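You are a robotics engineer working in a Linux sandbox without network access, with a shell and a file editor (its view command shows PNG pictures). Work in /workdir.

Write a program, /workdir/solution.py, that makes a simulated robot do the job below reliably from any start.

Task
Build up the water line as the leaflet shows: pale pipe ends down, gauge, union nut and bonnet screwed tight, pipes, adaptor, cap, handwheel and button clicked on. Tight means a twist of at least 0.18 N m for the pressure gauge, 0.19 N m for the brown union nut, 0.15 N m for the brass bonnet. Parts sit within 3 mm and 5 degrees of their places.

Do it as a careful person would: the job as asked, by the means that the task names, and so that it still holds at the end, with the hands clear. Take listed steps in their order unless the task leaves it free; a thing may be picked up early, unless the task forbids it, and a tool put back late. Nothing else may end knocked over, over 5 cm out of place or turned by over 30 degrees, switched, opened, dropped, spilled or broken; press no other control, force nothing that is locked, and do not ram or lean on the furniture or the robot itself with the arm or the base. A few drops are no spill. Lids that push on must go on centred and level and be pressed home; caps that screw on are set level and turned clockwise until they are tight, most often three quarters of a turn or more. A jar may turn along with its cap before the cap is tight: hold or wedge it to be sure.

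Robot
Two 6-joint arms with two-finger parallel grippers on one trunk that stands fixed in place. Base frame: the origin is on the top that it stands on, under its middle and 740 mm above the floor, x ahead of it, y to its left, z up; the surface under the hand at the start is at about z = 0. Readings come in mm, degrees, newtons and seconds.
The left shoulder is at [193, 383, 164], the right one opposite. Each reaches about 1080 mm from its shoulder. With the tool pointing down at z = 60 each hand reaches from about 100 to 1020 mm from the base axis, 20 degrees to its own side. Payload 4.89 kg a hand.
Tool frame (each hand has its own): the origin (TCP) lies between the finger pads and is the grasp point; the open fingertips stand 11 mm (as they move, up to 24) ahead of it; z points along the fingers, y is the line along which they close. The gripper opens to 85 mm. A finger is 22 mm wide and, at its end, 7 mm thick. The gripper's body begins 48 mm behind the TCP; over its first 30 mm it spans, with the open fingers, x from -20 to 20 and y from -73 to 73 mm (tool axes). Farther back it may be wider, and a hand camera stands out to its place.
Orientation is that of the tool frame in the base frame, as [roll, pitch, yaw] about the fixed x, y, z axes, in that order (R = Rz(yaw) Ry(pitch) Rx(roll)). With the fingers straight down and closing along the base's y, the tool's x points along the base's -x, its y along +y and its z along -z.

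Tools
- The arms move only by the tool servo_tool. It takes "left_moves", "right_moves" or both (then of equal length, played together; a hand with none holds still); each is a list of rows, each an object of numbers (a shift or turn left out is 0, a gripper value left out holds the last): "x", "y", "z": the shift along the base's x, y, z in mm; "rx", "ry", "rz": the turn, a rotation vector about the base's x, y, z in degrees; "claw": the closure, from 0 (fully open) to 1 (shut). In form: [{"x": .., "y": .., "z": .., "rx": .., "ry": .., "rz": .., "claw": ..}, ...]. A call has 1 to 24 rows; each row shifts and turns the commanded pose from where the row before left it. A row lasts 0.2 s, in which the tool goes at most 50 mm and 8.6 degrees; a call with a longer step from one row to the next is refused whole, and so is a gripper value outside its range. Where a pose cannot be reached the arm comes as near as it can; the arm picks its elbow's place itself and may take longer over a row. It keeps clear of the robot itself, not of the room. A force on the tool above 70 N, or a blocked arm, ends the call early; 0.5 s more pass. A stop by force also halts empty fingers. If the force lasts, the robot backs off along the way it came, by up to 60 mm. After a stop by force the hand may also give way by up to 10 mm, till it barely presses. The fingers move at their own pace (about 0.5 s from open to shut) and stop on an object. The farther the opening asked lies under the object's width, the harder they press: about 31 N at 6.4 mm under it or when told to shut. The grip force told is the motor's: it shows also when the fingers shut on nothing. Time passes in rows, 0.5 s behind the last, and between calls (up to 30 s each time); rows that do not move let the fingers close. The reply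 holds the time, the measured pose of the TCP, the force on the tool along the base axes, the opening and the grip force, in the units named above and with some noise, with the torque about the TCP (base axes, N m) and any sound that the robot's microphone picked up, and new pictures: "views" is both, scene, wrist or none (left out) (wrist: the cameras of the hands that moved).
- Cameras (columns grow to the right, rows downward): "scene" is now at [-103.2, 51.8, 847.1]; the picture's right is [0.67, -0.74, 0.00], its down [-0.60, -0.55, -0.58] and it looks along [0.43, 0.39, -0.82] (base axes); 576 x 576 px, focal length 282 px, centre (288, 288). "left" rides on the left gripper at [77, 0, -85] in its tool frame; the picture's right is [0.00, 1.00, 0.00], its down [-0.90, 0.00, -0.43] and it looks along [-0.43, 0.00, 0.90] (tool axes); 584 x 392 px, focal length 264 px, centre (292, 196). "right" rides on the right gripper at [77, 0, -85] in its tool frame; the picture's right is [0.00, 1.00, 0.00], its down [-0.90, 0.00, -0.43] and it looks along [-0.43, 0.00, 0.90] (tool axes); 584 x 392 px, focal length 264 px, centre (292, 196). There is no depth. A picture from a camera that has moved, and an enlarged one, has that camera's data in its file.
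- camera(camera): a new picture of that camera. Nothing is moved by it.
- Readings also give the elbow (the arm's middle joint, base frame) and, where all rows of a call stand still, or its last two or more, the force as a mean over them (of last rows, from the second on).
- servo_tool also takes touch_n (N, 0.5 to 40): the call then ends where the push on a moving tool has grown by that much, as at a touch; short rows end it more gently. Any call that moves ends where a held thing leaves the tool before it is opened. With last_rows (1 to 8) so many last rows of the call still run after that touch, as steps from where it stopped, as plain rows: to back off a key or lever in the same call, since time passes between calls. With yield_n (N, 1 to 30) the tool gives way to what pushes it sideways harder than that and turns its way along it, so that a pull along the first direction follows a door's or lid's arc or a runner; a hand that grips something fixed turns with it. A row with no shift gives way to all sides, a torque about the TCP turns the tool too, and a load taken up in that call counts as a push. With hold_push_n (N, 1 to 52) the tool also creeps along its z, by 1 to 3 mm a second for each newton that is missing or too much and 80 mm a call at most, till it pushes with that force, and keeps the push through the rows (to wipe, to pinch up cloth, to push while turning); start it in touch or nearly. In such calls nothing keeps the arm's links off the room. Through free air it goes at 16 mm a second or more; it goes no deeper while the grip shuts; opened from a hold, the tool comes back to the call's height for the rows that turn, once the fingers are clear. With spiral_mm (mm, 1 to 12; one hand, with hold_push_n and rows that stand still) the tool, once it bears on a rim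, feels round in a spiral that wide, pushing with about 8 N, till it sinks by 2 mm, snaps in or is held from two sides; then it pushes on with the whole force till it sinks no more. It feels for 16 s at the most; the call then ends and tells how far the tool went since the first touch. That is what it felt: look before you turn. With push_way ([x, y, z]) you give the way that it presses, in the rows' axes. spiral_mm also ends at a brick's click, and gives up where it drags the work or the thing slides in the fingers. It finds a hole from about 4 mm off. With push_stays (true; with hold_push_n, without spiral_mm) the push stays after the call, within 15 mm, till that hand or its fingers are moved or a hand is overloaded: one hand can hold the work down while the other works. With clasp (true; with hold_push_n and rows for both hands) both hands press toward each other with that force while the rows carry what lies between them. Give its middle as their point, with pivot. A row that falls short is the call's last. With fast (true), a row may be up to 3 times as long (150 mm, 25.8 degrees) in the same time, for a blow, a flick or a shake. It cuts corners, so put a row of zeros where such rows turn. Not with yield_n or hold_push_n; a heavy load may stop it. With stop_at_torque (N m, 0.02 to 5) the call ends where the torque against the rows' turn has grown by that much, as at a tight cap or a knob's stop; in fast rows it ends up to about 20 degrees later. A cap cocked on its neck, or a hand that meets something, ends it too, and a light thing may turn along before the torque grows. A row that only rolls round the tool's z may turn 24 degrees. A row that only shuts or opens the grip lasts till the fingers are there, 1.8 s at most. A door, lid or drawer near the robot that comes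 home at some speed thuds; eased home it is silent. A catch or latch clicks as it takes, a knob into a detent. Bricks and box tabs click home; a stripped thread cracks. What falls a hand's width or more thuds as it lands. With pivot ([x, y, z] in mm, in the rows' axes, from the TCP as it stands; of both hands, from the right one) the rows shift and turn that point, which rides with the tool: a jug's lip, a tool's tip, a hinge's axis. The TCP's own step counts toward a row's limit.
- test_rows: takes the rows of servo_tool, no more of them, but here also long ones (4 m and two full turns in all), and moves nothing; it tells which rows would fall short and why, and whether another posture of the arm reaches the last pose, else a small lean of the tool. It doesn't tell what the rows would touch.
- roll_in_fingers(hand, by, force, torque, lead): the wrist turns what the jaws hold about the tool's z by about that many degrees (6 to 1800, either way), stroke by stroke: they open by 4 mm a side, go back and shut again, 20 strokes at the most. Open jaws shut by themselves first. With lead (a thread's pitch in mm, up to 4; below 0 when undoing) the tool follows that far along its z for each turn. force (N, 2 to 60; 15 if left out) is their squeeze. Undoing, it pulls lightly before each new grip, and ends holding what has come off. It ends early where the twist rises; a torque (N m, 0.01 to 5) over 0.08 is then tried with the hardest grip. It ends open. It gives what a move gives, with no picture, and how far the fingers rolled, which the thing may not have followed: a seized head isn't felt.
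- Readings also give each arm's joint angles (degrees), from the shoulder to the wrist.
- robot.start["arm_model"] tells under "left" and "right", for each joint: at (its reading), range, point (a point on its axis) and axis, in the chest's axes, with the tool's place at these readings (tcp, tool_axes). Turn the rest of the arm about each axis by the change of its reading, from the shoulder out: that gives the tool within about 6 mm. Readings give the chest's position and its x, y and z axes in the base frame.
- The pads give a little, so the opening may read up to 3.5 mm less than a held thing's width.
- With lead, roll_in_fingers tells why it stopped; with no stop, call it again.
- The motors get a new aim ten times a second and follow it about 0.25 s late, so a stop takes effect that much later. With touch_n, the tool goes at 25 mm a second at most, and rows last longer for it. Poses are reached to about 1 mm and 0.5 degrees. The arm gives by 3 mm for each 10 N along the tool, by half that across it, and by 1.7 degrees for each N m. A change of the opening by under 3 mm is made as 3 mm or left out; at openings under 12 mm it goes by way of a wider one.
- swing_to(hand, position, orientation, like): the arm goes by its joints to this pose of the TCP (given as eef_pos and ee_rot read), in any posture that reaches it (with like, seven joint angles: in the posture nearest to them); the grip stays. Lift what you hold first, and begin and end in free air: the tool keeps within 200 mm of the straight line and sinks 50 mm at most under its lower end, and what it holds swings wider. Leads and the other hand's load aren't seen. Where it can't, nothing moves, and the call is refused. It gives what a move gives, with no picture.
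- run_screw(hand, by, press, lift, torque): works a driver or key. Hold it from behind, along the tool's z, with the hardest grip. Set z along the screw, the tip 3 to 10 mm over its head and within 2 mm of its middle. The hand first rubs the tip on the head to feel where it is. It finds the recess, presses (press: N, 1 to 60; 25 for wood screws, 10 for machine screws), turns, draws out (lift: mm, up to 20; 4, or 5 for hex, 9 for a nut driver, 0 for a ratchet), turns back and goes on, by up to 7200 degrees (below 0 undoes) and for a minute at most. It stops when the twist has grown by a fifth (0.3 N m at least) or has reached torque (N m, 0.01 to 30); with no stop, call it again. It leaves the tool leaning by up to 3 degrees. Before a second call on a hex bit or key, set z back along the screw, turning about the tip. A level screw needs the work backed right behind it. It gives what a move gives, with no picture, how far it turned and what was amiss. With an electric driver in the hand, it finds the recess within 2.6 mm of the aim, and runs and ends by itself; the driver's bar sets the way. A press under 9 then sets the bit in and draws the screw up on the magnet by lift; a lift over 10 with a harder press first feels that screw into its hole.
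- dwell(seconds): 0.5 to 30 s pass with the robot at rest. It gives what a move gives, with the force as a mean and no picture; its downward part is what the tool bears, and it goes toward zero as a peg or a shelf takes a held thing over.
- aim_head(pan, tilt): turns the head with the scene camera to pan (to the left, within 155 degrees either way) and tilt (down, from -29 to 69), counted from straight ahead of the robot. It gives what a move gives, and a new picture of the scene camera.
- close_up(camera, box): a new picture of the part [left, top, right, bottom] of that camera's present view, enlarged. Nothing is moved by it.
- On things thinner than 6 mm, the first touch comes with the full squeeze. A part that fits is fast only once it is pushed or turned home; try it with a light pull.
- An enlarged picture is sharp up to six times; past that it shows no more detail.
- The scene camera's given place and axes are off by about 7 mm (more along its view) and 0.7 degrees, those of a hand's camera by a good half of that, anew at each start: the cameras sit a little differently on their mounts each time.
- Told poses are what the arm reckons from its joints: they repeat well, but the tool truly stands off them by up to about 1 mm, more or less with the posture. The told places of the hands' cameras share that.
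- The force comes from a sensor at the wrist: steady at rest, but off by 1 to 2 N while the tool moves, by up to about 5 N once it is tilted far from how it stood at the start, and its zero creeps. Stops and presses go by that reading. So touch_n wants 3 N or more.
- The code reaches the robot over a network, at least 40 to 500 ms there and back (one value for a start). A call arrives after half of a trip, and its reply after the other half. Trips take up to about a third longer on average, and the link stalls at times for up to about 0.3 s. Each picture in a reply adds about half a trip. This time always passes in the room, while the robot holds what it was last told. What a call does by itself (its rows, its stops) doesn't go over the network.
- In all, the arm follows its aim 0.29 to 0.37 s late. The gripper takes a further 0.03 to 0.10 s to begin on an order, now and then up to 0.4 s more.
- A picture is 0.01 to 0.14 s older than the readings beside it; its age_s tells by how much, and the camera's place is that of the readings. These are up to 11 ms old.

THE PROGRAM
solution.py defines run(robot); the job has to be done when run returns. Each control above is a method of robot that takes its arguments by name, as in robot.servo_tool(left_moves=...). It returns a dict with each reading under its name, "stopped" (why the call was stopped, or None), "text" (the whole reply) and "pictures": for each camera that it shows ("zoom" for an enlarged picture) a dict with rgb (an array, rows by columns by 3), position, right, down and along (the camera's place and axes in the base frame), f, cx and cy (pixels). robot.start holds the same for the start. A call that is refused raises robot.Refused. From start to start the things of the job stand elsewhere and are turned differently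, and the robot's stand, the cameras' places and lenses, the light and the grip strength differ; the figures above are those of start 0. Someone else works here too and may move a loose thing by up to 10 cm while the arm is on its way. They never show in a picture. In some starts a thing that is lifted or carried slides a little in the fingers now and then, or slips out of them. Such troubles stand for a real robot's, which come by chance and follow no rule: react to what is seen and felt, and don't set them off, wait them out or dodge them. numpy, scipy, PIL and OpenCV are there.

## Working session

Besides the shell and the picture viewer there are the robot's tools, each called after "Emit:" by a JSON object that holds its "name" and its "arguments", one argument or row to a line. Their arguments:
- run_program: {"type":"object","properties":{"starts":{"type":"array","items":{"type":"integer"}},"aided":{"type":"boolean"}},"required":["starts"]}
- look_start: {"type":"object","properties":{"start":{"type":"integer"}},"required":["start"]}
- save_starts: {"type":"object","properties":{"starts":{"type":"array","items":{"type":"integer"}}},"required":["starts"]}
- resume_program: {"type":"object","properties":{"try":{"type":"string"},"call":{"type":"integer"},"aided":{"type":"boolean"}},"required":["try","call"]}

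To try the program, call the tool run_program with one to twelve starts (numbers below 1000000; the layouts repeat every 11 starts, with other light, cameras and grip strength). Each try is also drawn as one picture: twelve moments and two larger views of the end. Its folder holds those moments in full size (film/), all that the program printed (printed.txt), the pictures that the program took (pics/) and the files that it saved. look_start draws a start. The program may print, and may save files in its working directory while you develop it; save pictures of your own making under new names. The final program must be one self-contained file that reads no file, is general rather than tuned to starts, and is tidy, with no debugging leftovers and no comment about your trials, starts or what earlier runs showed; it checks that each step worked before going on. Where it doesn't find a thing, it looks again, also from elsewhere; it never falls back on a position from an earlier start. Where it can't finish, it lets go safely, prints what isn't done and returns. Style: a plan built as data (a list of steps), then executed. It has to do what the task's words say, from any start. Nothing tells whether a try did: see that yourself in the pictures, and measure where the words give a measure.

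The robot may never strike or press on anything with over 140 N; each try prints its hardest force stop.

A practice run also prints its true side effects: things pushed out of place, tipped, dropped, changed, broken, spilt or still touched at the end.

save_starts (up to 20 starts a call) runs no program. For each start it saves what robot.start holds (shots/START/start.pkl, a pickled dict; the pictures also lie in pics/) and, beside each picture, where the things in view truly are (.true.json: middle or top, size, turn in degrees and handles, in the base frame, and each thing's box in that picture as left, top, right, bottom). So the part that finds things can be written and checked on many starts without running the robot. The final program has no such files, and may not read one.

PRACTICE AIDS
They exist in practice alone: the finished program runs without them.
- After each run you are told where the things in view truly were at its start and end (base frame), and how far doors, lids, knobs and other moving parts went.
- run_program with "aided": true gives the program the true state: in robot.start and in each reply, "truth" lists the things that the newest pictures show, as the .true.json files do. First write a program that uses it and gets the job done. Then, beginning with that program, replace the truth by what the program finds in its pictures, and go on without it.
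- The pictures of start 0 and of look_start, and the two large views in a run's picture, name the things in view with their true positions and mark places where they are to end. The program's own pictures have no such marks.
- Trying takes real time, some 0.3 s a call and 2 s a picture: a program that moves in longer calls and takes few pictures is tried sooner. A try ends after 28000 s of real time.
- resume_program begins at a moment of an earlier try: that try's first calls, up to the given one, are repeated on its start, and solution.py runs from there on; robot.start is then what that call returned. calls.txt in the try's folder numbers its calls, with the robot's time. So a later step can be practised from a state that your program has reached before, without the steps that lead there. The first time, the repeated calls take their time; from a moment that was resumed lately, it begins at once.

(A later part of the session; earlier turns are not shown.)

```bash
cd /workdir; cat dev/d0.py dev/st.py dev/hm.py dev/f4.py dev/fake.py dev/build.sh; ls runs | tail -12
```

```text
# ---- development wrapper: logs, keeps pictures, compares with the truth
import pickle,time,traceback,os
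np.set_printoptions(suppress=True,precision=2,linewidth=200)
LOG=open('log.txt','w'); SHOTS=[]; CUR={}
def say(*a): print(f"{CUR.get('clock',0):.0f}",*a,file=LOG,flush=True)
def dump(v,**k): return dict(rgb=v.rgb,told=v.told,frame=v.frame,focal=v.focal,centre=v.centre,tool=v.tool,opening=v.opening,**k)
class Log:
    def __init__(s,r): s.r=r; s.start=r.start; s.Refused=r.Refused; s.f=open('moves.txt','w'); s.n=0
    def __getattr__(s,n):
        def call(**k):
            r=getattr(s.r,n)(**k); s.n+=1; CUR['clock']=r.get('clock',CUR.get('clock',0)); CUR['call']=s.n
            if 'truth' in r: CUR['truth']=r['truth']
            if n=='servo_tool':
                side='left' if 'left_moves' in k else 'right'; rows=k[side+'_moves']
                tot=[round(sum(w.get(a,0) for w in rows),1) for a in ('x','y','z','rx','ry','rz')]
                ex=[l for l in r['text'].split('\n') if l and not l.startswith(('left_','right_','chest','clock','left joints','right joints','head','stops so far'))]
                ex=[l for l in ex if 'as much as was asked' not in l]
                p=CUR.get('porter'); P=''
                if p and p.part is not None and p.hand.side==side:
                    T=pose(r[side+'_eef_pos'],Rotation.from_euler('xyz',r[side+'_ee_rot'],degrees=True).as_rotvec(degrees=True)); P=(invert(p.bench.manifold)@T@p.held)[:3,3].round(1)
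                print(s.n,r['clock'],side[0],len(rows),tot,round(85*(1-rows[0]['claw']),1) if 'claw' in rows[0] else '',{a:b for a,b in k.items() if 'moves' not in a} or '','->',r[side+'_eef_pos'],'P',P,'F',r[side+'_ft_force'],'M',r[side+'_moment'][2],'w',r[side+'_width'],r[side+'_grasp_force'],'STOP' if r['stopped'] else '',ex or '',file=s.f,flush=True)
                if ex and any(w in ' '.join(ex) for w in('leant','thud','crack','left the','blocked','above 70','reach')): say('  !!',s.n,ex)
            return r
        return call
_locate=locate
def locate(model,views,guess,*a,**k):
    f,sup=_locate(model,views,guess,*a,**k); who=sys._getframe(1).f_code.co_name
    if who in('measure','in_hand','receiver','on_line'):
        part=next((p.name for p in PARTS if p.shape is model),'port'); c=apply(f,model.middle); t=next((t for t in CUR.get('truth',[]) if t['name']==part),None)
        d=c-apply(guess,model.middle)
        if who=='in_hand': d=d@views[0].tool[:3,:3]
        say(' ',who,part,'sup %.2f'%sup,'d',d.round(1),'lean %.1f'%lean(f),*(('| err',(c-t['centre']).round(0)[:2],'foot',t['foot_top_z'][0],'tilt',t['tilt']) if t else ()))
        for v in views: SHOTS.append(dump(v,tag=who,part=part,fit=f,guess=guess,sup=sup,clock=CUR['clock']))
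    return f,sup
import sys
def wrap(cls,name,before=None,after=None):
    old=getattr(cls,name)
    def new(s,*a,**k):
        if before: before(s,*a,**k)
        r=old(s,*a,**k)
        if after: after(s,r,*a,**k)
        return r
    setattr(cls,name,new)
def state(sc): 
    b=sc.bench
    return dict(side=sc.hand.side,tone=sc.hand.tone,mount=sc.hand.mount,manifold=b.manifold,level=b.level,others=b.others,idle=b.idle,joints=sc.hand.joints,places={p.name:f for p,f in b.places.items()},fitted=[p.name for p in b.fitted],call=CUR['call'],start={k:v for k,v in CUR['start'].items() if k!='pictures'})
STATES=[]
def before_do(s,step):
    CUR['porter']=s.porter; say('STEP',step.part.name,'call',CUR['call']); STATES.append(state(s.scout))
wrap(Fitter,'do',before_do)
def rec(s,step): say('TROUBLE',repr(sys.exc_info()[1]),'call',CUR['call'],[f.name for f in traceback.extract_tb(sys.exc_info()[2]) if f.name!='new']); STATES.append(state(s.scout))
wrap(Fitter,'recover',rec)
wrap(Porter,'take',after=lambda s,r,part,grip,turn:say('  take',r,'slant %.0f'%slant(s.hand.pose),'w',s.hand.opening,s.hand.read('grasp_force')))
wrap(Fitter,'bring',after=lambda s,r,step:say('  in at %.1f (meets %.1f)'%(s.height,step.meets),'snaps',s.hand.snaps-s.snaps))
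wrap(Fitter,'click',after=lambda s,r,step:say('  snaps',s.hand.snaps-s.snaps))
SURV=[]
def charted(s,r,views):
    b=s.bench; say(' chart',{p.name.split()[-1]:(*apply(f,p.shape.middle)[:2].round().astype(int).tolist(),round(lean(f))) for p,f in b.places.items() if p not in b.fitted},'\n   missing',[p.name for p in PARTS if p not in b.places])
    n=len(SURV); SURV.append(0); pickle.dump(dict(state(s),shots=[dict(dump(v,side=s.hand.side,tag=''),rgb=cv2.imencode('.jpg',v.rgb,[1,97,cv2.IMWRITE_JPEG_SAMPLING_FACTOR,cv2.IMWRITE_JPEG_SAMPLING_FACTOR_444])[1]) for v in views]),open(f'survey{n}.pkl','wb'))
wrap(Scout,'chart',after=charted)
_run=run
def run(robot):
    CUR['start']=robot.start; t=time.process_time()
    try: _run(Log(robot))
    finally:
        for d in SHOTS: d['rgb']=cv2.imencode('.jpg',d['rgb'],[1,95,cv2.IMWRITE_JPEG_SAMPLING_FACTOR,cv2.IMWRITE_JPEG_SAMPLING_FACTOR_444])[1]
        pickle.dump(SHOTS,open('shots.pkl','wb')); pickle.dump(STATES,open('states.pkl','wb')); say('cpu',round(time.process_time()-t))
"restores a saved state on the kinematic fake robot"
from fake import *
class Refused(Exception): pass
Fake.Refused=Refused
BY={p.name:p for p in PARTS}
def restore(S):
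    st=dict(S['start'],pictures=pickle.load(open('/workdir/shots/0/start.pkl','rb'))['pictures'])
    r=Fake(pickle.load(open('/workdir/shots/0/start.pkl','rb'))); s=Scout(r)
    for h in (s.hand,s.other): h.settle(along(350-h.pose[2,3])@h.pose); h.grip(14)
    for _ in range(2): s.change_hands(); s.park()
    if s.hand.side!=S['side']: s.change_hands()
    b=s.bench; b.manifold=S['manifold']; b.level=S['level']; b.others=S['others']; b.places={BY[n]:f for n,f in S['places'].items()}; b.fitted=[BY[n] for n in S['fitted']]
    s.hand.mount=S['mount']; s.hand.tone=S['tone']; r.put(s.hand.side,s.hand.arm.tool([S['joints']])[0]); s.hand.reading=r.r; s.hand.aim=s.hand.pose
    return r,s
from st import *
def hmap(b,box=(-150,810,-1100,1100),scale=1.0,pts=(),without=()):
    H=b.heights(without); (i0,j0),(i1,j1)=[b.index(np.array(p,float)) for p in ((box[0],box[2]),(box[1],box[3]))]
    im=cv2.applyColorMap(np.uint8(np.clip(np.sqrt(H.clip(0)/280)*255,0,255)),cv2.COLORMAP_TURBO); im[H<=0]=30
    for p in pts: cv2.circle(im,tuple(int(v) for v in b.index(np.array(p[:2],float))[::-1]),max(1,int(p[3]/2)) if len(p)>3 else 1,(255,255,255),1)
    im=im[i0:i1,j0:j1][::-1,::-1]
    return cv2.resize(im,None,fx=scale,fy=scale,interpolation=cv2.INTER_NEAREST)
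def load(run,i=None):
    S=pickle.load(open(f'/workdir/runs/{run}/states.pkl','rb'))
    return S if i is None else restore(S[i])
if __name__=='__main__':
    ims=[hmap(load(r,-1)[1].bench) for r in ('032_start8','032_start0')]
    cv2.imwrite('/tmp/a.png',np.vstack(ims))
from hm import *
for run,sh in (('032_start0',0),('032_start8',0),('032_start8',-50),('032_start5',0),('032_start5',-100)):
  for wrist in (1,-1):
    r,s=load(run,0); f=Fitter(s); b=s.bench
    if sh:
        d=np.array([-50 if sh==-50 else 0,sh,0]); b.manifold=pose(d)@b.manifold; b.others=np.roll(b.others,d[:2]//2,(0,1))
    b.places={}
    for step in PLAN:
        b.places[step.part]=f.seat(step)
        if step.part is GAUGE: break
    m=(b.cells[...,0]<b.manifold[0,3]+150)&(b.cells[...,0]>20); b.others=np.where(m,np.minimum(b.others,80),b.others)
    grip = fitting_grip(GAUGE); turner=s.hand.arm
    r.put(s.hand.side,along(100)@f.seat(step)@grip.frame); s.hand.reading=r.r; s.hand.aim=s.hand.pose
    s.change_hands(); s.hand.arm.wrist=wrist
    hand=s.hand; low,high,width=ADAPTOR.bands[0]
    column = [part for part, frame in b.places.items() if norm(frame[:2, 3] - f.seat(step)[:2, 3]) < 6]
    middle = pose(apply(b.places[ADAPTOR], 12 * UP)); L=lattice(np.arange(0, 360, 5), [-1, 1], [60, 64,68, 72,76, 82, 90])
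    tools = np.array([middle @ spin(heading) @ FINGERS_DOWN @ pitch(side * angle) @ along(11 - fingertips(width)) for heading, side, angle in L])
    P=s.planner(column)
    stops = tools[:, None] @ np.array([along(-back) for back in (0, 30, 60)])
    c=P.rate(stops,46); J=hand.arm.joints(tools); ok=np.isfinite(J[:,0]); assert np.abs(hand.arm.tool(J[ok])-tools[ok]).max()<1e-6
    turning = turner.joints([f.seat(step) @ spin(turn) @ grip.frame for turn in range(0, 360, 30)])
    turning = turner.body(turning[np.isfinite(turning[:, 0])], grip.width + PLAY)
    out=[]
    for i in np.flatnonzero(np.isfinite(c)):
        g=gaps(turning, hand.arm.body(J[[i]], width)[0]); room=np.median(g)
        if room>0: out.append((c[i]-3*min(room,20),i,g))
    print(run,b.manifold[:2,3].round(),wrist,np.isfinite(c).sum(),len(out))
    for k,i,g in sorted(out,key=lambda o:o[0])[:4]: print('  ',L[i],tools[i][:3,2].round(2),c[i].round(),J[i].round(),g.round())
"kinematic stand-in for the robot: no physics, no pictures"
from show import *
np.set_printoptions(suppress=True,precision=2,linewidth=160)
class Fake:
    def __init__(s,start=None):
        s.start=start or pickle.load(open('/workdir/shots/0/start.pkl','rb')); s.r={k:v for k,v in s.start.items()}; s.arms={d:Arm(d,s.start) for d in('left','right')}; s.rows=0
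        s.r['stopped']=None; s.r['text']=''
    def put(s,d,T):
        q=s.arms[d].joints([T])[0]
        s.r=dict(s.r); s.r[d+'_eef_pos']=T[:3,3]; s.r[d+'_ee_rot']=Rotation.from_matrix(T[:3,:3]).as_euler('xyz',degrees=True); s.r[d+'_joint angles']=np.insert(q,2,0)
        assert np.isfinite(q[0]),'unreachable'
    def servo_tool(s,**k):
        d='left' if 'left_moves' in k else 'right'
        T=pose(s.r[d+'_eef_pos'],Rotation.from_euler('xyz',s.r[d+'_ee_rot'],degrees=True).as_rotvec(degrees=True)); w=s.r[d+'_width']
        for r in k[d+'_moves']:
            v=np.array([r.get(a,0) for a in('x','y','z','rx','ry','rz')]); T=pose(T[:3,3]+v[:3],v[3:])@pose(-T[:3,3])@T; s.rows+=1
            if 'claw' in r: w=85*(1-r['claw'])
        s.put(d,T); s.r[d+'_width']=w
        return s.r
#!/bin/bash
cd /workdir; cat src/*.py "$@" > solution.py; python3 -c "import ast;ast.parse(open('solution.py').read())"; cat src/*.py > dev/lib.py
028_start7
028_start8
028_start9
029_start0
030_start0
030_start8
031_start5
031_start8
032_start0
032_start1
032_start5
032_start8
```

```bash
cd /workdir; cat runs/032_start1/log.txt | cut -c1-200 | head -150
```

```text
135  chart {'button': (456, -417, 0), 'handwheel': (307, -564, 0), 'adaptor': (364, 104, 90), 'pipe': (123, -128, 90), 'gasket': (152, -320, 0), 'nut': (291, -460, 0), 'bonnet': (240, -348, 90), 'cap'
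   missing []
135 STEP brass jumper call 99
171   measure brass jumper sup 0.85 d [0.9 0.7 0. ] lean 0.0 | err [ 0. -0.] foot 0.0 tilt 0
177   take True slant 0 w 5.5 30.1
184   in_hand brass jumper sup 0.89 d [ 0.4 -0.1 -1.6] lean 1.0 | err [0. 0.] foot 130.0 tilt 0
184   receiver port sup 0.94 d [-0.2  0.1  0. ] lean 0.0
195   in at 55.7 (meets 54.0) snaps 0
207   on_line brass jumper sup 0.96 d [0.9 0.  0.3] lean 0.4 | err [1. 0.] foot 54.0 tilt 0
207 STEP black union gasket call 120
214   measure black union gasket sup 0.99 d [ 0.1 -0.1  0. ] lean 0.0 | err [ 0. -1.] foot 0.0 tilt 0
214   measure black union gasket sup 0.49 d [0.8 0.6 0. ] lean 180.0 | err [ 0. -1.] foot 0.0 tilt 0
220   take True slant 30 w 25.5 4.0
227   in_hand black union gasket sup 0.94 d [ 0.3 -0.3  0.4] lean 0.3 | err [ 0. -1.] foot 40.0 tilt 0
240   measure black union gasket sup 0.97 d [0.1 0.6 0. ] lean 0.0 | err [0. 0.] foot 0.0 tilt 0
240   measure black union gasket sup 0.30 d [-1.3 -0.5  0. ] lean 180.0 | err [1. 1.] foot 0.0 tilt 0
247   take True slant 0 w 23.9 4.9
253   in_hand black union gasket sup 0.89 d [ 0.2 -0.2 -0.2] lean 0.6 | err [ 0. -1.] foot 130.0 tilt 1
253   receiver port sup 0.89 d [ 0.2 -0.1  0. ] lean 0.0
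261   in at 64.9 (meets 66.0) snaps 0
272   on_line black union gasket sup 0.90 d [-0.2 -0.1 -0.2] lean 0.1 | err [0. 0.] foot 63.0 tilt 0
272 STEP long brown pipe call 155
279   measure long brown pipe sup 0.70 d [-3.3  0.2  0. ] lean 90.0 | err [ 1. -1.] foot 0.0 tilt 90
286   take True slant 30 w 24.8 32.7
298   in_hand long brown pipe sup 0.75 d [-3.1  0.1  3.3] lean 1.0 | err [-1.  2.] foot 38.0 tilt 0
300   in_hand long brown pipe sup 0.86 d [-0.6  0.3  0.5] lean 0.3 | err [-0.  1.] foot 43.0 tilt 1
316   measure long brown pipe sup 0.81 d [-2.1 -1.   0. ] lean 0.0 | err [ 1. -0.] foot 0.0 tilt 0
316   measure long brown pipe sup 0.74 d [-4.  -0.2  0. ] lean 180.0 | err [1. 0.] foot 0.0 tilt 0
322   take True slant 0 w 24.8 32.1
329   in_hand long brown pipe sup 0.94 d [ 0.2  0.4 -0.3] lean 0.3 | err [ 1. -0.] foot 130.0 tilt 0
329   receiver port sup 0.98 d [-0.2  0.1  0. ] lean 0.0
340   in at 53.6 (meets 53.5) snaps 0
346   snaps 1
353   on_line long brown pipe sup 0.81 d [-0.2  0.   0.5] lean 0.3 | err [0. 0.] foot 52.0 tilt 0
353 STEP brass bonnet call 193
362   measure brass bonnet sup 0.77 d [ 0.5 -0.6  0. ] lean 90.0 | err [ 1. -1.] foot 0.0 tilt 90
369   take True slant 22 w 30.8 31.4
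376   in_hand brass bonnet sup 0.81 d [ 0.8  0.3 -0.6] lean 89.9 | err [0. 0.] foot 40.0 tilt 90
389   measure brass bonnet sup 0.68 d [-0.4 -0.4  0. ] lean 90.0 | err [ 0. -0.] foot 0.0 tilt 90
397   take True slant 45 w 30.8 31.4
405   in_hand brass bonnet sup 0.88 d [ 0.   0.2 -1. ] lean 0.2 | err [0. 1.] foot 39.0 tilt 0
418   measure brass bonnet sup 0.83 d [0.8 1.3 0. ] lean 0.0 | err [ 1. -1.] foot 0.0 tilt 0
418   measure brass bonnet sup 0.24 d [-0.9 -0.6  0. ] lean 90.0 | err [ -8. -14.] foot 0.0 tilt 0
425   take True slant 0 w 26.9 31.7
432   in_hand brass bonnet sup 0.79 d [-0.4  0.  -0.4] lean 0.8 | err [ 0. -0.] foot 143.0 tilt 0
432   receiver brass jumper sup 0.94 d [0.9 0.  0. ] lean 0.0 | err [1. 0.] foot 54.0 tilt 0
432   receiver port sup 0.93 d [-0.5  0.   0. ] lean 0.0
442   in at 67.2 (meets 66.3) snaps 0
585   on_line brass bonnet sup 0.75 d [-0.5 -0.6  1.3] lean 0.6 | err [ 0. -0.] foot 61.0 tilt 0
585 STEP brown union tail call 288
594   measure brown union tail sup 0.93 d [ 0.4 -1.   0. ] lean 0.0 | err [ 1. -0.] foot 0.0 tilt 0
594   measure brown union tail sup 0.39 d [-0.2 -0.9  0. ] lean 95.0 | err [-2.  1.] foot 0.0 tilt 0
594   measure brown union tail sup 0.26 d [1.2 1.9 0. ] lean 180.0 | err [2. 2.] foot 0.0 tilt 0
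601   take True slant 15 w 32.0 31.5
606   in_hand brown union tail sup 0.90 d [-0.4  0.1  0.3] lean 0.1 | err [-1.  0.] foot 40.0 tilt 1
619   measure brown union tail sup 0.78 d [-1.   0.2  0. ] lean 0.0 | err [ 1. -1.] foot 0.0 tilt 0
619   measure brown union tail sup 0.32 d [-2.2 -1.   0. ] lean 95.0 | err [-4.  1.] foot 0.0 tilt 0
619   measure brown union tail sup 0.37 d [ 0.4 -2.9  0. ] lean 180.0 | err [ 3. -5.] foot 0.0 tilt 0
626   take True slant 0 w 31.5 32.2
633   in_hand brown union tail sup 0.88 d [-0.4 -0.3  0.4] lean 0.3 | err [ 0. -0.] foot 134.0 tilt 0
633   receiver black union gasket sup 0.94 d [ 0.  -0.2  0. ] lean 0.0 | err [ 1. -0.] foot 63.0 tilt 0
641   in at 68.8 (meets 72.0) snaps 0
654   on_line brown union tail sup 0.90 d [ 0.1 -0.5  0. ] lean 0.4 | err [ 1. -0.] foot 69.0 tilt 0
654 STEP blue adaptor call 321
663   measure blue adaptor sup 0.97 d [-1.   0.8  0. ] lean 90.0 | err [0. 0.] foot 0.0 tilt 90
670   take True slant 7 w 33.6 32.0
676   in_hand blue adaptor sup 0.98 d [-0.5  0.2 -0.3] lean 90.2 | err [ 0. -1.] foot 40.0 tilt 90
694   measure blue adaptor sup 0.94 d [ 0.3 -0.7  0. ] lean 90.0 | err [ 1. -1.] foot -3.0 tilt 90
701   take True slant 38 w 33.6 32.0
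710   in_hand blue adaptor sup 0.94 d [0.1 0.1 0.6] lean 0.5 | err [ 0. -0.] foot 41.0 tilt 0
722   measure blue adaptor sup 0.95 d [0.2 0.5 0. ] lean 0.0 | err [ 0. -0.] foot 0.0 tilt 0
722   measure blue adaptor sup 0.34 d [0.6 1.2 0. ] lean 180.0 | err [-1. -2.] foot 0.0 tilt 0
730   take True slant 0 w 33.6 31.5
736   in_hand blue adaptor sup 0.99 d [-0.4  0.2  0. ] lean 0.3 | err [0. 0.] foot 198.0 tilt 0
736   receiver long brown pipe sup 0.78 d [-0.4 -0.1  0. ] lean 0.0 | err [ 0. -0.] foot 52.0 tilt 0
744   in at 131.3 (meets 132.0) snaps 0
753   snaps 1
760   on_line blue adaptor sup 0.96 d [-0.1 -0.   0.3] lean 0.1 | err [0. 0.] foot 119.0 tilt 0
760 STEP chrome cover dome call 370
766   measure chrome cover dome sup 0.88 d [-0.3 -0.7  0. ] lean 0.0 | err [1. 0.] foot 0.0 tilt 0
766   measure chrome cover dome sup 0.43 d [-0.6  1.   0. ] lean 180.0 | err [-0. -2.] foot 0.0 tilt 0
773   take True slant 0 w 50.4 31.8
780   in_hand chrome cover dome sup 0.92 d [ 0.1 -0.2 -0.1] lean 0.1 | err [ 0. -0.] foot 177.0 tilt 0
780   receiver brass bonnet sup 0.76 d [-0.3  0.3  0. ] lean 0.0 | err [0. 0.] foot 61.0 tilt 0
799   in at 64.2 (meets 64.0) snaps 0
811   on_line chrome cover dome sup 0.89 d [0.4 0.1 0.6] lean 0.4 | err [0. 0.] foot 64.0 tilt 0
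811 STEP brown union nut call 391
817   measure brown union nut sup 0.85 d [-0.2  0.8  0. ] lean 0.0 | err [1. 0.] foot 0.0 tilt 0
817   measure brown union nut sup 0.24 d [-1.7 -1.4  0. ] lean 180.0 | err [-3. -2.] foot 0.0 tilt 0
824   take True slant 15 w 53.6 31.3
830   in_hand brown union nut sup 0.93 d [ 0.2 -0.2 -0.4] lean 0.4 | err [1. 1.] foot 39.0 tilt 0
842   measure brown union nut sup 0.89 d [0.7 0.8 0. ] lean 0.0 | err [-0.  0.] foot 0.0 tilt 0
842   measure brown union nut sup 0.31 d [0.2 1.8 0. ] lean 180.0 | err [-2.  4.] foot 0.0 tilt 0
849   take True slant 0 w 53.6 32.2
856   in_hand brown union nut sup 0.92 d [ 0.3  0.  -0.2] lean 1.0 | err [ 0. -0.] foot 164.0 tilt 1
856   receiver brown union tail sup 0.68 d [ 0.3 -0.6  0. ] lean 0.0 | err [ 1. -0.] foot 69.0 tilt 0
871   in at 67.9 (meets 67.9) snaps 0
998 TROUBLE Trouble('the arm fell short of its way') call 487 ['do', 'check', 'on_line', 'visit', 'go', 'travel']
1005   on_line brown union nut sup 0.86 d [-0.5 -0.1 -3.3] lean 0.4 | err [ 0. -0.] foot 65.0 tilt 0
1013   measure brown union nut sup 0.85 d [ 0.4 -0.4  0.1] lean 0.3 | err [ 0. -0.] foot 65.0 tilt 0
1020   take True slant 0 w 53.6 31.3
1136   on_line brown union nut sup 0.86 d [-0.3 -0.2  0.2] lean 0.2 | err [ 0. -0.] foot 60.0 tilt 0
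1136 STEP orange strainer washer call 558
1143   measure orange strainer washer sup 0.99 d [0.7 0.  0. ] lean 0.0 | err [1. 0.] foot 0.0 tilt 0
1143   measure orange strainer washer sup 0.39 d [-0.5  0.8  0. ] lean 71.0 | err [-3.  8.] foot 0.0 tilt 0
1150   take True slant 0 w 18.9 16.9
1157   in_hand orange strainer washer sup 0.97 d [-0.3 -0.4  0.5] lean 0.5 | err [0. 0.] foot 222.0 tilt 0
1157   receiver blue adaptor sup 0.93 d [ 0.1 -0.1  0. ] lean 0.0 | err [ 1. -0.] foot 119.0 tilt 0
1167   in at 149.0 (meets 152.0) snaps 0
1178   on_line orange strainer washer sup 0.97 d [ 0.   0.5 -0.5] lean 1.0 | err [ 0. -0.] foot 149.0 tilt 0
1178 STEP pressure gauge call 577
1184   measure pressure gauge sup 0.95 d [-0.6 -0.2  0. ] lean 0.0 | err [-0. -0.] foot 0.0 tilt 0
1191   take True slant 0 w 52.0 31.4
1198   in_hand pressure gauge sup 0.97 d [ 0.2 -0.  -0.5] lean 0.4 | err [-0. -0.] foot 226.0 tilt 0
1198   receiver orange strainer washer sup 0.91 d [0.5 0.3 0. ] lean 0.0 | err [ 1. -1.] foot 149.0 tilt 0
1206   in at 159.4 (meets 159.2) snaps 0
1351   measure pressure gauge sup 0.93 d [-0.5  0.7  0.4] lean 0.2 | err [0. 0.] foot 153.0 tilt 0
1358   take True slant 0 w 52.4 31.1
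1404   on_line pressure gauge sup 0.91 d [-0.   0.2  0.7] lean 0.1 | err [0. 0.] foot 153.0 tilt 0
1404 STEP red handwheel call 666
1410   measure red handwheel sup 0.72 d [-0.3 -0.2  0. ] lean 0.0 | err [-0. -0.] foot 0.0 tilt 0
1410   measure red handwheel sup 0.49 d [ 0.4 -0.1  0. ] lean 34.0 | err [1. 2.] foot 0.0 tilt 0
1410   measure red handwheel sup 0.29 d [-1.4  0.4  0. ] lean 180.0 | err [-0.  2.] foot 0.0 tilt 0
1418   take True slant 0 w 46.5 31.3
1425   in_hand red handwheel sup 0.83 d [ 0.3 -0.1  0.1] lean 0.2 | err [-0. -1.] foot 177.0 tilt 1
1425   receiver brass bonnet sup 0.80 d [-0.2 -0.2  0. ] lean 0.0 | err [ 0. -0.] foot 61.0 tilt 0
1454   in at 105.8 (meets 106.0) snaps 0
1460   snaps 1
1469   on_line red handwheel sup 0.85 d [-0.3 -0.3  0.3] lean 0.1 | err [ 0. -0.] foot 104.0 tilt 0
1469 STEP short brown pipe call 689
1478   measure short brown pipe sup 0.82 d [1.  0.8 0. ] lean 90.0 | err [0. 0.] foot 0.0 tilt 90
1485   take True slant 0 w 24.8 32.2
1491   in_hand short brown pipe sup 0.67 d [-0.2 -0.   0.3] lean 89.7 | err [0. 0.] foot 40.0 tilt 90
1505   measure short brown pipe sup 0.77 d [-0.4  1.2  0. ] lean 90.0 | err [0. 0.] foot -2.0 tilt 90
1511   take True slant 30 w 24.4 31.7
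1519   in_hand short brown pipe sup 0.88 d [-0.7  0.   2.1] lean 0.7 | err [-0. -1.] foot 40.0 tilt 0
1533   measure short brown pipe sup 0.71 d [ 0.9 -1.   0. ] lean 0.0 | err [ 1. -0.] foot 0.0 tilt 0
1533   measure short brown pipe sup 0.65 d [ 1.  -0.9  0. ] lean 180.0 | err [1. 0.] foot 0.0 tilt 0
1539   take True slant 0 w 24.8 31.7
1547   in_hand short brown pipe sup 0.80 d [-0.4 -0.1  1. ] lean 0.4 | err [1. 1.] foot 164.0 tilt 0
1547   receiver brown union tail sup 0.91 d [ 0.2 -0.5  0. ] lean 0.0 | err [ 1. -0.] foot 69.0 tilt 0
1558   in at 86.0 (meets 87.5) snaps 0
1565   snaps 1
1572   on_line short brown pipe sup 0.75 d [-0.3 -1.   0.3] lean 0.8 | err [0. 0.] foot 86.0 tilt 0
1572 STEP blue index button call 740
1578   measure blue index button sup 1.00 d [0.  0.1 0. ] lean 0.0 | err [-0.  0.] foot 0.0 tilt 0
1578   measure blue index button sup 0.42 d [-1.9  2.4 -0. ] lean 52.0 | err [-4.  4.] foot 0.0 tilt 0
1578   measure blue index button sup 0.52 d [-0.8  0.1  0. ] lean 180.0 | err [-1.  1.] foot 0.0 tilt 0
1578   measure blue index button sup 0.44 d [-0.8  1.7  0. ] lean 89.0 | err [-2.  3.] foot 0.0 tilt 0
1585   take True slant 0 w 16.8 31.5
```

```bash
cd /workdir; sed -n 420,490p runs/032_start1/moves.txt | cut -c1-260
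```

```text
545 1113.8 r 16 [2.1, 2.1, 0.6, 0.8, 0.1, 119.9]   -> [345.4, -271.0, 87.4] P [ 3.6  4.5 60.3] F [-0.1, 0.2, 0.1] M 0.06 w 65.5 0.0  
546 1115.7 r 1 [0, 0, 0, 0, 0, 0] 0.0  -> [343.0, -275.6, 87.8] P [ 1.  -0.5 60.7] F [-8.8, -17.8, 6.2] M 0.08 w 52.4 31.4  
547 1117.9 r 16 [0.0, 0.0, -0.8, 0.0, -0.0, -120.0]  {'stop_at_torque': 0.1} -> [341.3, -277.4, 87.6] P [ 0.  -1.5 60.4] F [-2.5, -0.3, 0.3] M -0.11 w 52.4 31.5 STOP ['stopped in row 8 (right hand): the torque grew by the amount asked; the commanded pose is no
548 1119.1 r 2 [-0.1, -0.1, -0.0, -0.0, -0.0, -3.0]   -> [341.2, -277.4, 87.6] P [-0.  -1.5 60.4] F [-1.2, 0.1, 0.1] M 0.25 w 52.4 31.4  
549 1120.4 r 2 [-0.1, -0.1, -0.0, -0.0, -0.0, -3.0]   -> [341.1, -277.5, 87.6] P [-0.  -1.6 60.4] F [-0.9, 0.0, 0.1] M 0.28 w 52.4 31.3  
550 1121.6 r 2 [-0.1, -0.0, -0.0, -0.0, -0.0, -3.0]   -> [340.9, -277.5, 87.6] P [-0.2 -1.5 60.4] F [-0.6, -0.1, -0.3] M 0.33 w 52.4 31.6  
551 1122.8 r 2 [-0.1, -0.0, -0.0, 0.0, 0.0, -3.0]   -> [340.8, -277.6, 87.6] P [-0.2 -1.6 60.4] F [-0.3, -0.1, 0.0] M 0.38 w 52.4 31.5  
552 1124.0 r 2 [-0.1, -0.0, -0.0, 0.0, 0.0, -3.0]   -> [340.7, -277.7, 87.7] P [-0.2 -1.6 60.5] F [-0.4, -0.3, 0.0] M 0.41 w 52.4 31.7  
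553 1125.3 r 1 [0, 0, 0, 0, 0, 0] 65.0  -> [340.9, -277.6, 87.8] P [-0.1 -1.6 60.6] F [0.1, 0.4, -0.2] M 0.06 w 65.5 0.1  
554 1127.3 r 6 [0.9, -0.9, 50.0, 0.0, 0.0, 0.0]   -> [341.6, -278.2, 137.2] P  F [0.0, 0.5, -0.3] M 0.03 w 65.5 0.0  
555 1132.0 r 19 [-13.4, 4.6, 17.6, 1.9, -4.4, -100.1]   -> [328.6, -274.0, 154.8] P  F [-0.3, 0.6, -0.2] M 0.02 w 65.5 0.0  
557 1136.5 r 17 [10.9, -53.3, -17.1, 37.6, -19.0, 82.5]   -> [339.4, -327.5, 137.9] P  F [-0.3, 0.8, 0.6] M 0.01 w 65.5 0.0  
559 1139.0 r 1 [0, 0, 0, 0, 0, 0] 30.5  -> [339.3, -327.5, 137.9] P  F [-0.1, 1.0, 0.7] M 0.03 w 30.4 0.0  
560 1143.2 r 16 [-62.6, 330.3, -26.7, -34.0, -1.5, 5.2]   -> [276.7, 2.9, 111.5] P  F [-0.3, 0.5, 0.2] M 0.05 w 30.4 0.0  
562 1144.9 r 2 [-0.0, -0.9, -10.3, 0.0, 0.1, 0.2]   -> [276.4, 2.2, 101.0] P  F [-0.1, 0.3, 0.3] M 0.05 w 30.4 0.0  
563 1148.5 r 14 [0.3, -0.2, -64.8, 0.0, 0.1, 0.2]  {'touch_n': 7} -> [276.5, 2.6, 36.3] P  F [-0.1, 0.5, 0.4] M 0.06 w 30.4 0.0  
564 1149.9 r 1 [0, 0, 0, 0, 0, 0] 15.5  -> [276.4, 2.6, 36.3] P  F [-0.1, 0.5, 0.4] M 0.05 w 18.9 16.9  
565 1151.4 r 3 [0.0, 0.0, 10.0, 0.0, 0.0, 0.0]   -> [276.3, 2.3, 45.7] P [-63.6 276.8   9.4] F [-0.2, -0.1, -0.1] M 0.03 w 18.9 17.9  
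566 1153.4 r 6 [0.0, 0.0, 50.0, 0.0, 0.0, 0.0]   -> [275.9, 2.3, 95.4] P [-64.  276.8  59.1] F [-0.2, 0.0, 0.0] M 0.04 w 18.9 16.8  
567 1156.9 r 13 [64.6, -181.6, 162.5, -0.0, 0.0, -29.9]   -> [341.0, -179.4, 258.8] P [  0.4  95.  222.5] F [-0.6, 0.6, -0.1] M 0.04 w 18.9 17.5  
570 1160.8 r 12 [-0.6, 0.0, -54.4, -0.5, 0.0, 0.1]  {'touch_n': 5} -> [339.8, -179.6, 204.3] P [ -0.4  95.1 167.5] F [-0.4, 0.1, 0.2] M 0.07 w 18.9 17.2  
571 1166.6 r 24 [0.6, 0.2, -20.5, -0.6, 0.1, 0.1]  {'touch_n': 4} -> [340.5, -178.7, 185.7] P [  0.3  95.4 149. ] F [-0.3, 0.2, 0.6] M 0.07 w 18.9 17.0 STOP 
572 1167.8 r 1 [0, 0, 0, 0, 0, 0] 30.5  -> [340.5, -178.7, 185.7] P [  0.3  95.4 149. ] F [-0.3, 0.3, 0.3] M 0.06 w 30.4 0.0  
573 1169.9 r 6 [0.1, 0.7, 50.0, 0.0, 0.0, 0.0]   -> [340.3, -178.7, 235.3] P  F [-0.7, 0.4, -0.2] M 0.04 w 30.4 0.1  
574 1173.4 r 13 [-12.5, -0.8, 5.4, 3.0, -4.6, -60.5]   -> [327.9, -179.4, 241.5] P  F [-0.3, 0.5, -0.4] M 0.03 w 30.4 0.2  
576 1177.9 r 17 [11.5, -52.9, -17.8, 37.4, -20.0, 83.8]   -> [338.8, -231.5, 223.6] P  F [-0.4, 0.7, 1.0] M 0.0 w 30.4 0.0  
578 1182.0 r 13 [-57.3, 169.3, -100.6, -28.3, -16.8, 59.7]   -> [281.7, -61.9, 122.6] P  F [-0.4, 0.4, 0.3] M 0.06 w 30.4 0.1  
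579 1183.5 r 1 [0, 0, 0, 0, 0, 0] 64.5  -> [281.7, -62.0, 122.6] P  F [-0.4, 0.6, 0.2] M 0.06 w 64.4 0.0  
581 1185.2 r 2 [-0.8, -2.3, -9.6, -0.1, 0.1, 0.1]   -> [280.9, -65.2, 113.4] P  F [-0.6, 0.1, 0.2] M 0.06 w 64.4 0.0  
582 1189.0 r 15 [-0.0, 1.0, -65.4, -0.1, 0.1, 0.2]  {'touch_n': 7} -> [281.2, -63.6, 47.5] P  F [-0.8, 0.2, 0.0] M 0.06 w 64.4 0.1  
583 1190.9 r 1 [0, 0, 0, 0, 0, 0] 0.0  -> [281.0, -63.7, 47.8] P  F [-0.6, -0.1, 0.5] M 0.05 w 52.0 31.4  
584 1192.4 r 3 [0.0, 0.0, 10.0, 0.0, 0.0, 0.0]   -> [280.8, -63.9, 57.3] P [-59.6 210.6   9.5] F [-0.8, 0.4, -1.3] M 0.04 w 52.0 31.9  
585 1194.4 r 6 [0.0, 0.0, 50.0, 0.0, 0.0, 0.0]   -> [280.8, -63.7, 107.3] P [-59.6 210.8  59.5] F [-0.5, 0.8, -1.1] M 0.03 w 52.0 30.9  
586 1197.5 r 11 [59.9, -115.8, 166.5, -0.0, -0.0, -14.9]   -> [340.9, -179.0, 273.5] P [  0.   95.4 225.7] F [-0.5, 0.9, -0.8] M 0.05 w 52.0 31.4  
589 1201.7 r 12 [-0.3, -0.3, -54.2, -0.1, -0.4, -0.0]  {'touch_n': 5} -> [341.0, -179.1, 219.7] P [  0.9  95.7 172.4] F [-0.7, 0.6, -0.7] M 0.06 w 52.0 31.6  
590 1205.8 r 22 [-0.4, -0.2, -18.2, -0.2, 0.1, -0.1]  {'touch_n': 4} -> [340.2, -180.0, 206.7] P [  0.   94.8 159.4] F [-0.6, 0.0, 0.4] M 0.06 w 52.0 31.3 STOP 
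591 1208.8 r 11 [0.3, 0.1, -0.4, 0.0, 0.0, -75.0]  {'stop_at_torque': 0.1} -> [340.2, -179.6, 206.3] P [ -0.4  94.8 159.1] F [-0.4, -0.1, -3.1] M 0.09 w 52.0 31.9  
592 1210.0 r 1 [0, 0, 0, 0, 0, 0] 64.5  -> [340.4, -179.5, 206.6] P [ -0.2  94.9 159.4] F [-0.1, 0.4, 0.2] M 0.06 w 65.1 0.0  
593 1214.1 r 16 [0.1, -0.3, -0.3, 0.3, 0.3, 120.3]   -> [340.2, -179.5, 206.6] P [  0.1  95.3 159.3] F [-0.3, 0.6, 0.2] M 0.06 w 65.1 0.1  
594 1216.0 r 1 [0, 0, 0, 0, 0, 0] 0.0  -> [340.3, -179.5, 206.8] P [  0.2  95.3 159.5] F [-0.3, 0.7, 0.3] M 0.05 w 52.4 31.6  
595 1220.0 r 16 [0.0, 0.0, -0.7, -0.0, 0.0, -120.0]  {'stop_at_torque': 0.1} -> [340.5, -179.5, 206.2] P [ -0.2  94.9 159. ] F [-2.2, -1.9, -0.6] M 0.08 w 52.4 31.6  
596 1221.2 r 1 [0, 0, 0, 0, 0, 0] 64.5  -> [340.8, -179.2, 206.2] P [  0.1  95.7 158.9] F [-0.2, 0.4, -0.2] M 0.04 w 64.4 0.1  
597 1225.2 r 16 [-0.4, -0.4, -0.6, 0.1, -0.4, 119.9]   -> [340.6, -179.1, 206.3] P [  0.4  96.  159. ] F [-0.3, 0.5, 0.1] M 0.04 w 64.4 0.1  
598 1227.1 r 1 [0, 0, 0, 0, 0, 0] 0.0  -> [340.7, -179.2, 206.5] P [  0.5  95.9 159.2] F [-0.5, 0.6, 0.2] M 0.05 w 52.4 31.5  
599 1232.0 r 16 [-0.0, -0.0, -0.7, 0.0, 0.0, -120.0]  {'stop_at_torque': 0.1} -> [340.6, -180.0, 206.1] P [  0.2  94.4 158.9] F [-1.0, -0.2, 0.5] M 0.06 w 52.4 31.6  
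600 1234.2 r 1 [0, 0, 0, 0, 0, 0] 64.5  -> [340.9, -179.8, 206.7] P [  0.3  94.8 159.4] F [-0.6, 0.7, -0.2] M 0.06 w 64.4 0.1  
601 1238.2 r 16 [-0.5, 0.2, -1.8, 0.1, 0.1, 120.0]   -> [340.6, -179.7, 205.7] P [  0.3  95.2 158.4] F [-0.4, 0.3, -0.1] M 0.05 w 64.4 0.1  
602 1240.1 r 1 [0, 0, 0, 0, 0, 0] 0.0  -> [340.7, -179.7, 205.9] P [  0.4  95.3 158.6] F [-0.8, 0.1, 2.6] M 0.06 w 52.0 31.5  
603 1244.2 r 16 [0.0, 0.0, -0.7, -0.0, 0.0, -120.0]  {'stop_at_torque': 0.1} -> [340.1, -179.9, 205.3] P [ -0.5  94.6 158. ] F [-2.6, -2.7, 0.5] M 0.07 w 52.0 31.5  
604 1245.4 r 1 [0, 0, 0, 0, 0, 0] 64.5  -> [340.3, -179.6, 205.4] P [ -0.   95.2 158.1] F [-0.4, 0.7, 0.0] M 0.05 w 64.4 0.0  
605 1249.4 r 16 [0.0, -0.0, -1.2, -0.4, -0.1, 119.9]   -> [340.7, -179.5, 204.0] P [  0.6  95.7 156.7] F [-0.3, 0.6, 0.1] M 0.05 w 64.4 0.1  
606 1251.3 r 1 [0, 0, 0, 0, 0, 0] 0.0  -> [340.9, -179.6, 204.4] P [  0.9  95.6 157.2] F [-0.8, 0.4, 3.1] M 0.04 w 52.4 31.9  
607 1256.9 r 16 [-0.0, 0.0, -0.7, -0.0, 0.0, -120.0]  {'stop_at_torque': 0.1} -> [340.7, -180.0, 203.7] P [  0.2  94.3 156.5] F [-2.0, -1.7, 0.4] M 0.08 w 52.4 31.6  
608 1258.2 r 1 [0, 0, 0, 0, 0, 0] 64.5  -> [340.7, -180.0, 203.7] P [  0.2  94.3 156.5] F [-0.4, 1.0, -0.4] M 0.05 w 64.4 0.1  
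609 1262.2 r 16 [-0.0, 0.3, -0.2, 0.3, 0.5, 120.2]   -> [340.8, -179.9, 203.3] P [  0.6  94.8 156. ] F [-0.5, 0.6, -0.2] M 0.05 w 64.4 0.0  
610 1264.1 r 1 [0, 0, 0, 0, 0, 0] 0.0  -> [340.7, -179.8, 203.6] P [  0.4  95.1 156.3] F [-0.2, 0.6, 0.1] M 0.06 w 52.4 31.9  
611 1269.1 r 16 [-0.0, -0.0, -0.7, -0.0, 0.0, -120.0]  {'stop_at_torque': 0.1} -> [340.5, -179.9, 203.1] P [ -0.1  94.9 155.8] F [-0.3, 0.1, -0.2] M 0.03 w 52.4 31.4  
612 1271.2 r 1 [0, 0, 0, 0, 0, 0] 64.5  -> [340.7, -179.8, 203.6] P [  0.1  95.  156.3] F [-0.4, 0.7, -0.2] M 0.05 w 64.4 0.1  
613 1275.2 r 16 [-0.1, 0.0, -0.8, 0.0, -0.3, 120.0]   -> [340.8, -179.6, 202.7] P [  0.4  95.4 155.4] F [-0.3, 0.6, -0.3] M 0.05 w 64.4 0.1  
614 1277.1 r 1 [0, 0, 0, 0, 0, 0] 0.0  -> [341.0, -179.7, 202.9] P [  0.6  95.3 155.6] F [-0.8, 0.4, 2.7] M 0.04 w 52.0 31.7  
615 1282.3 r 16 [-0.0, -0.0, -0.7, 0.0, 0.0, -120.0]  {'stop_at_torque': 0.1} -> [340.3, -179.9, 202.1] P [ -0.2  94.5 154.8] F [-2.8, -2.4, 0.4] M 0.08 w 52.0 31.2  
616 1284.0 r 1 [0, 0, 0, 0, 0, 0] 64.5  -> [340.3, -179.9, 202.1] P [ -0.2  94.5 154.8] F [-0.2, 0.7, 0.0] M 0.05 w 65.1 0.1  
617 1288.0 r 16 [0.3, 0.3, -0.0, 0.1, 0.3, 120.1]   -> [340.8, -179.2, 201.8] P [  0.4  95.6 154.5] F [-0.4, 0.7, -0.1] M 0.06 w 65.1 0.1  
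618 1289.9 r 1 [0, 0, 0, 0, 0, 0] 0.0  -> [340.8, -179.3, 202.1] P [  0.4  95.6 154.8] F [-0.6, 0.6, 0.1] M 0.06 w 52.4 32.0  
619 1294.8 r 16 [0.0, 0.0, -0.7, -0.0, 0.0, -120.0]  {'stop_at_torque': 0.1} -> [340.5, -179.8, 201.7] P [  0.2  94.9 154.4] F [-2.2, -2.0, -0.5] M 0.05 w 52.4 32.1  
620 1297.0 r 1 [0, 0, 0, 0, 0, 0] 64.5  -> [340.6, -179.8, 202.5] P [  0.3  94.9 155.2] F [-0.2, 0.5, -0.4] M 0.06 w 64.4 0.1  
621 1301.0 r 16 [-0.1, 0.3, -1.1, -0.3, 0.1, 119.7]   -> [340.9, -179.7, 200.9] P [  0.7  95.1 153.6] F [-0.2, 0.8, -0.3] M 0.05 w 64.4 0.0  
622 1302.9 r 1 [0, 0, 0, 0, 0, 0] 0.0  -> [341.0, -179.7, 201.2] P [  0.8  95.1 153.9] F [-0.2, 0.8, 2.6] M 0.06 w 52.4 31.5  
623 1306.9 r 16 [-0.0, -0.0, -0.7, -0.0, 0.0, -120.0]  {'stop_at_torque': 0.1} -> [340.9, -180.0, 200.6] P [  0.1  94.8 153.3] F [-0.8, -0.4, -0.1] M 0.05 w 52.4 31.4  
624 1308.2 r 1 [0, 0, 0, 0, 0, 0] 64.5  -> [340.8, -180.0, 200.6] P [  0.3  95.2 153.3] F [-0.4, 0.4, 0.0] M 0.06 w 64.4 0.1  
625 1312.2 r 16 [0.1, 0.2, 0.1, -0.3, -0.6, 120.1]   -> [341.0, -179.9, 200.5] P [  1.   95.1 153.2] F [-0.5, 0.8, 0.1] M 0.05 w 64.4 0.0  
```

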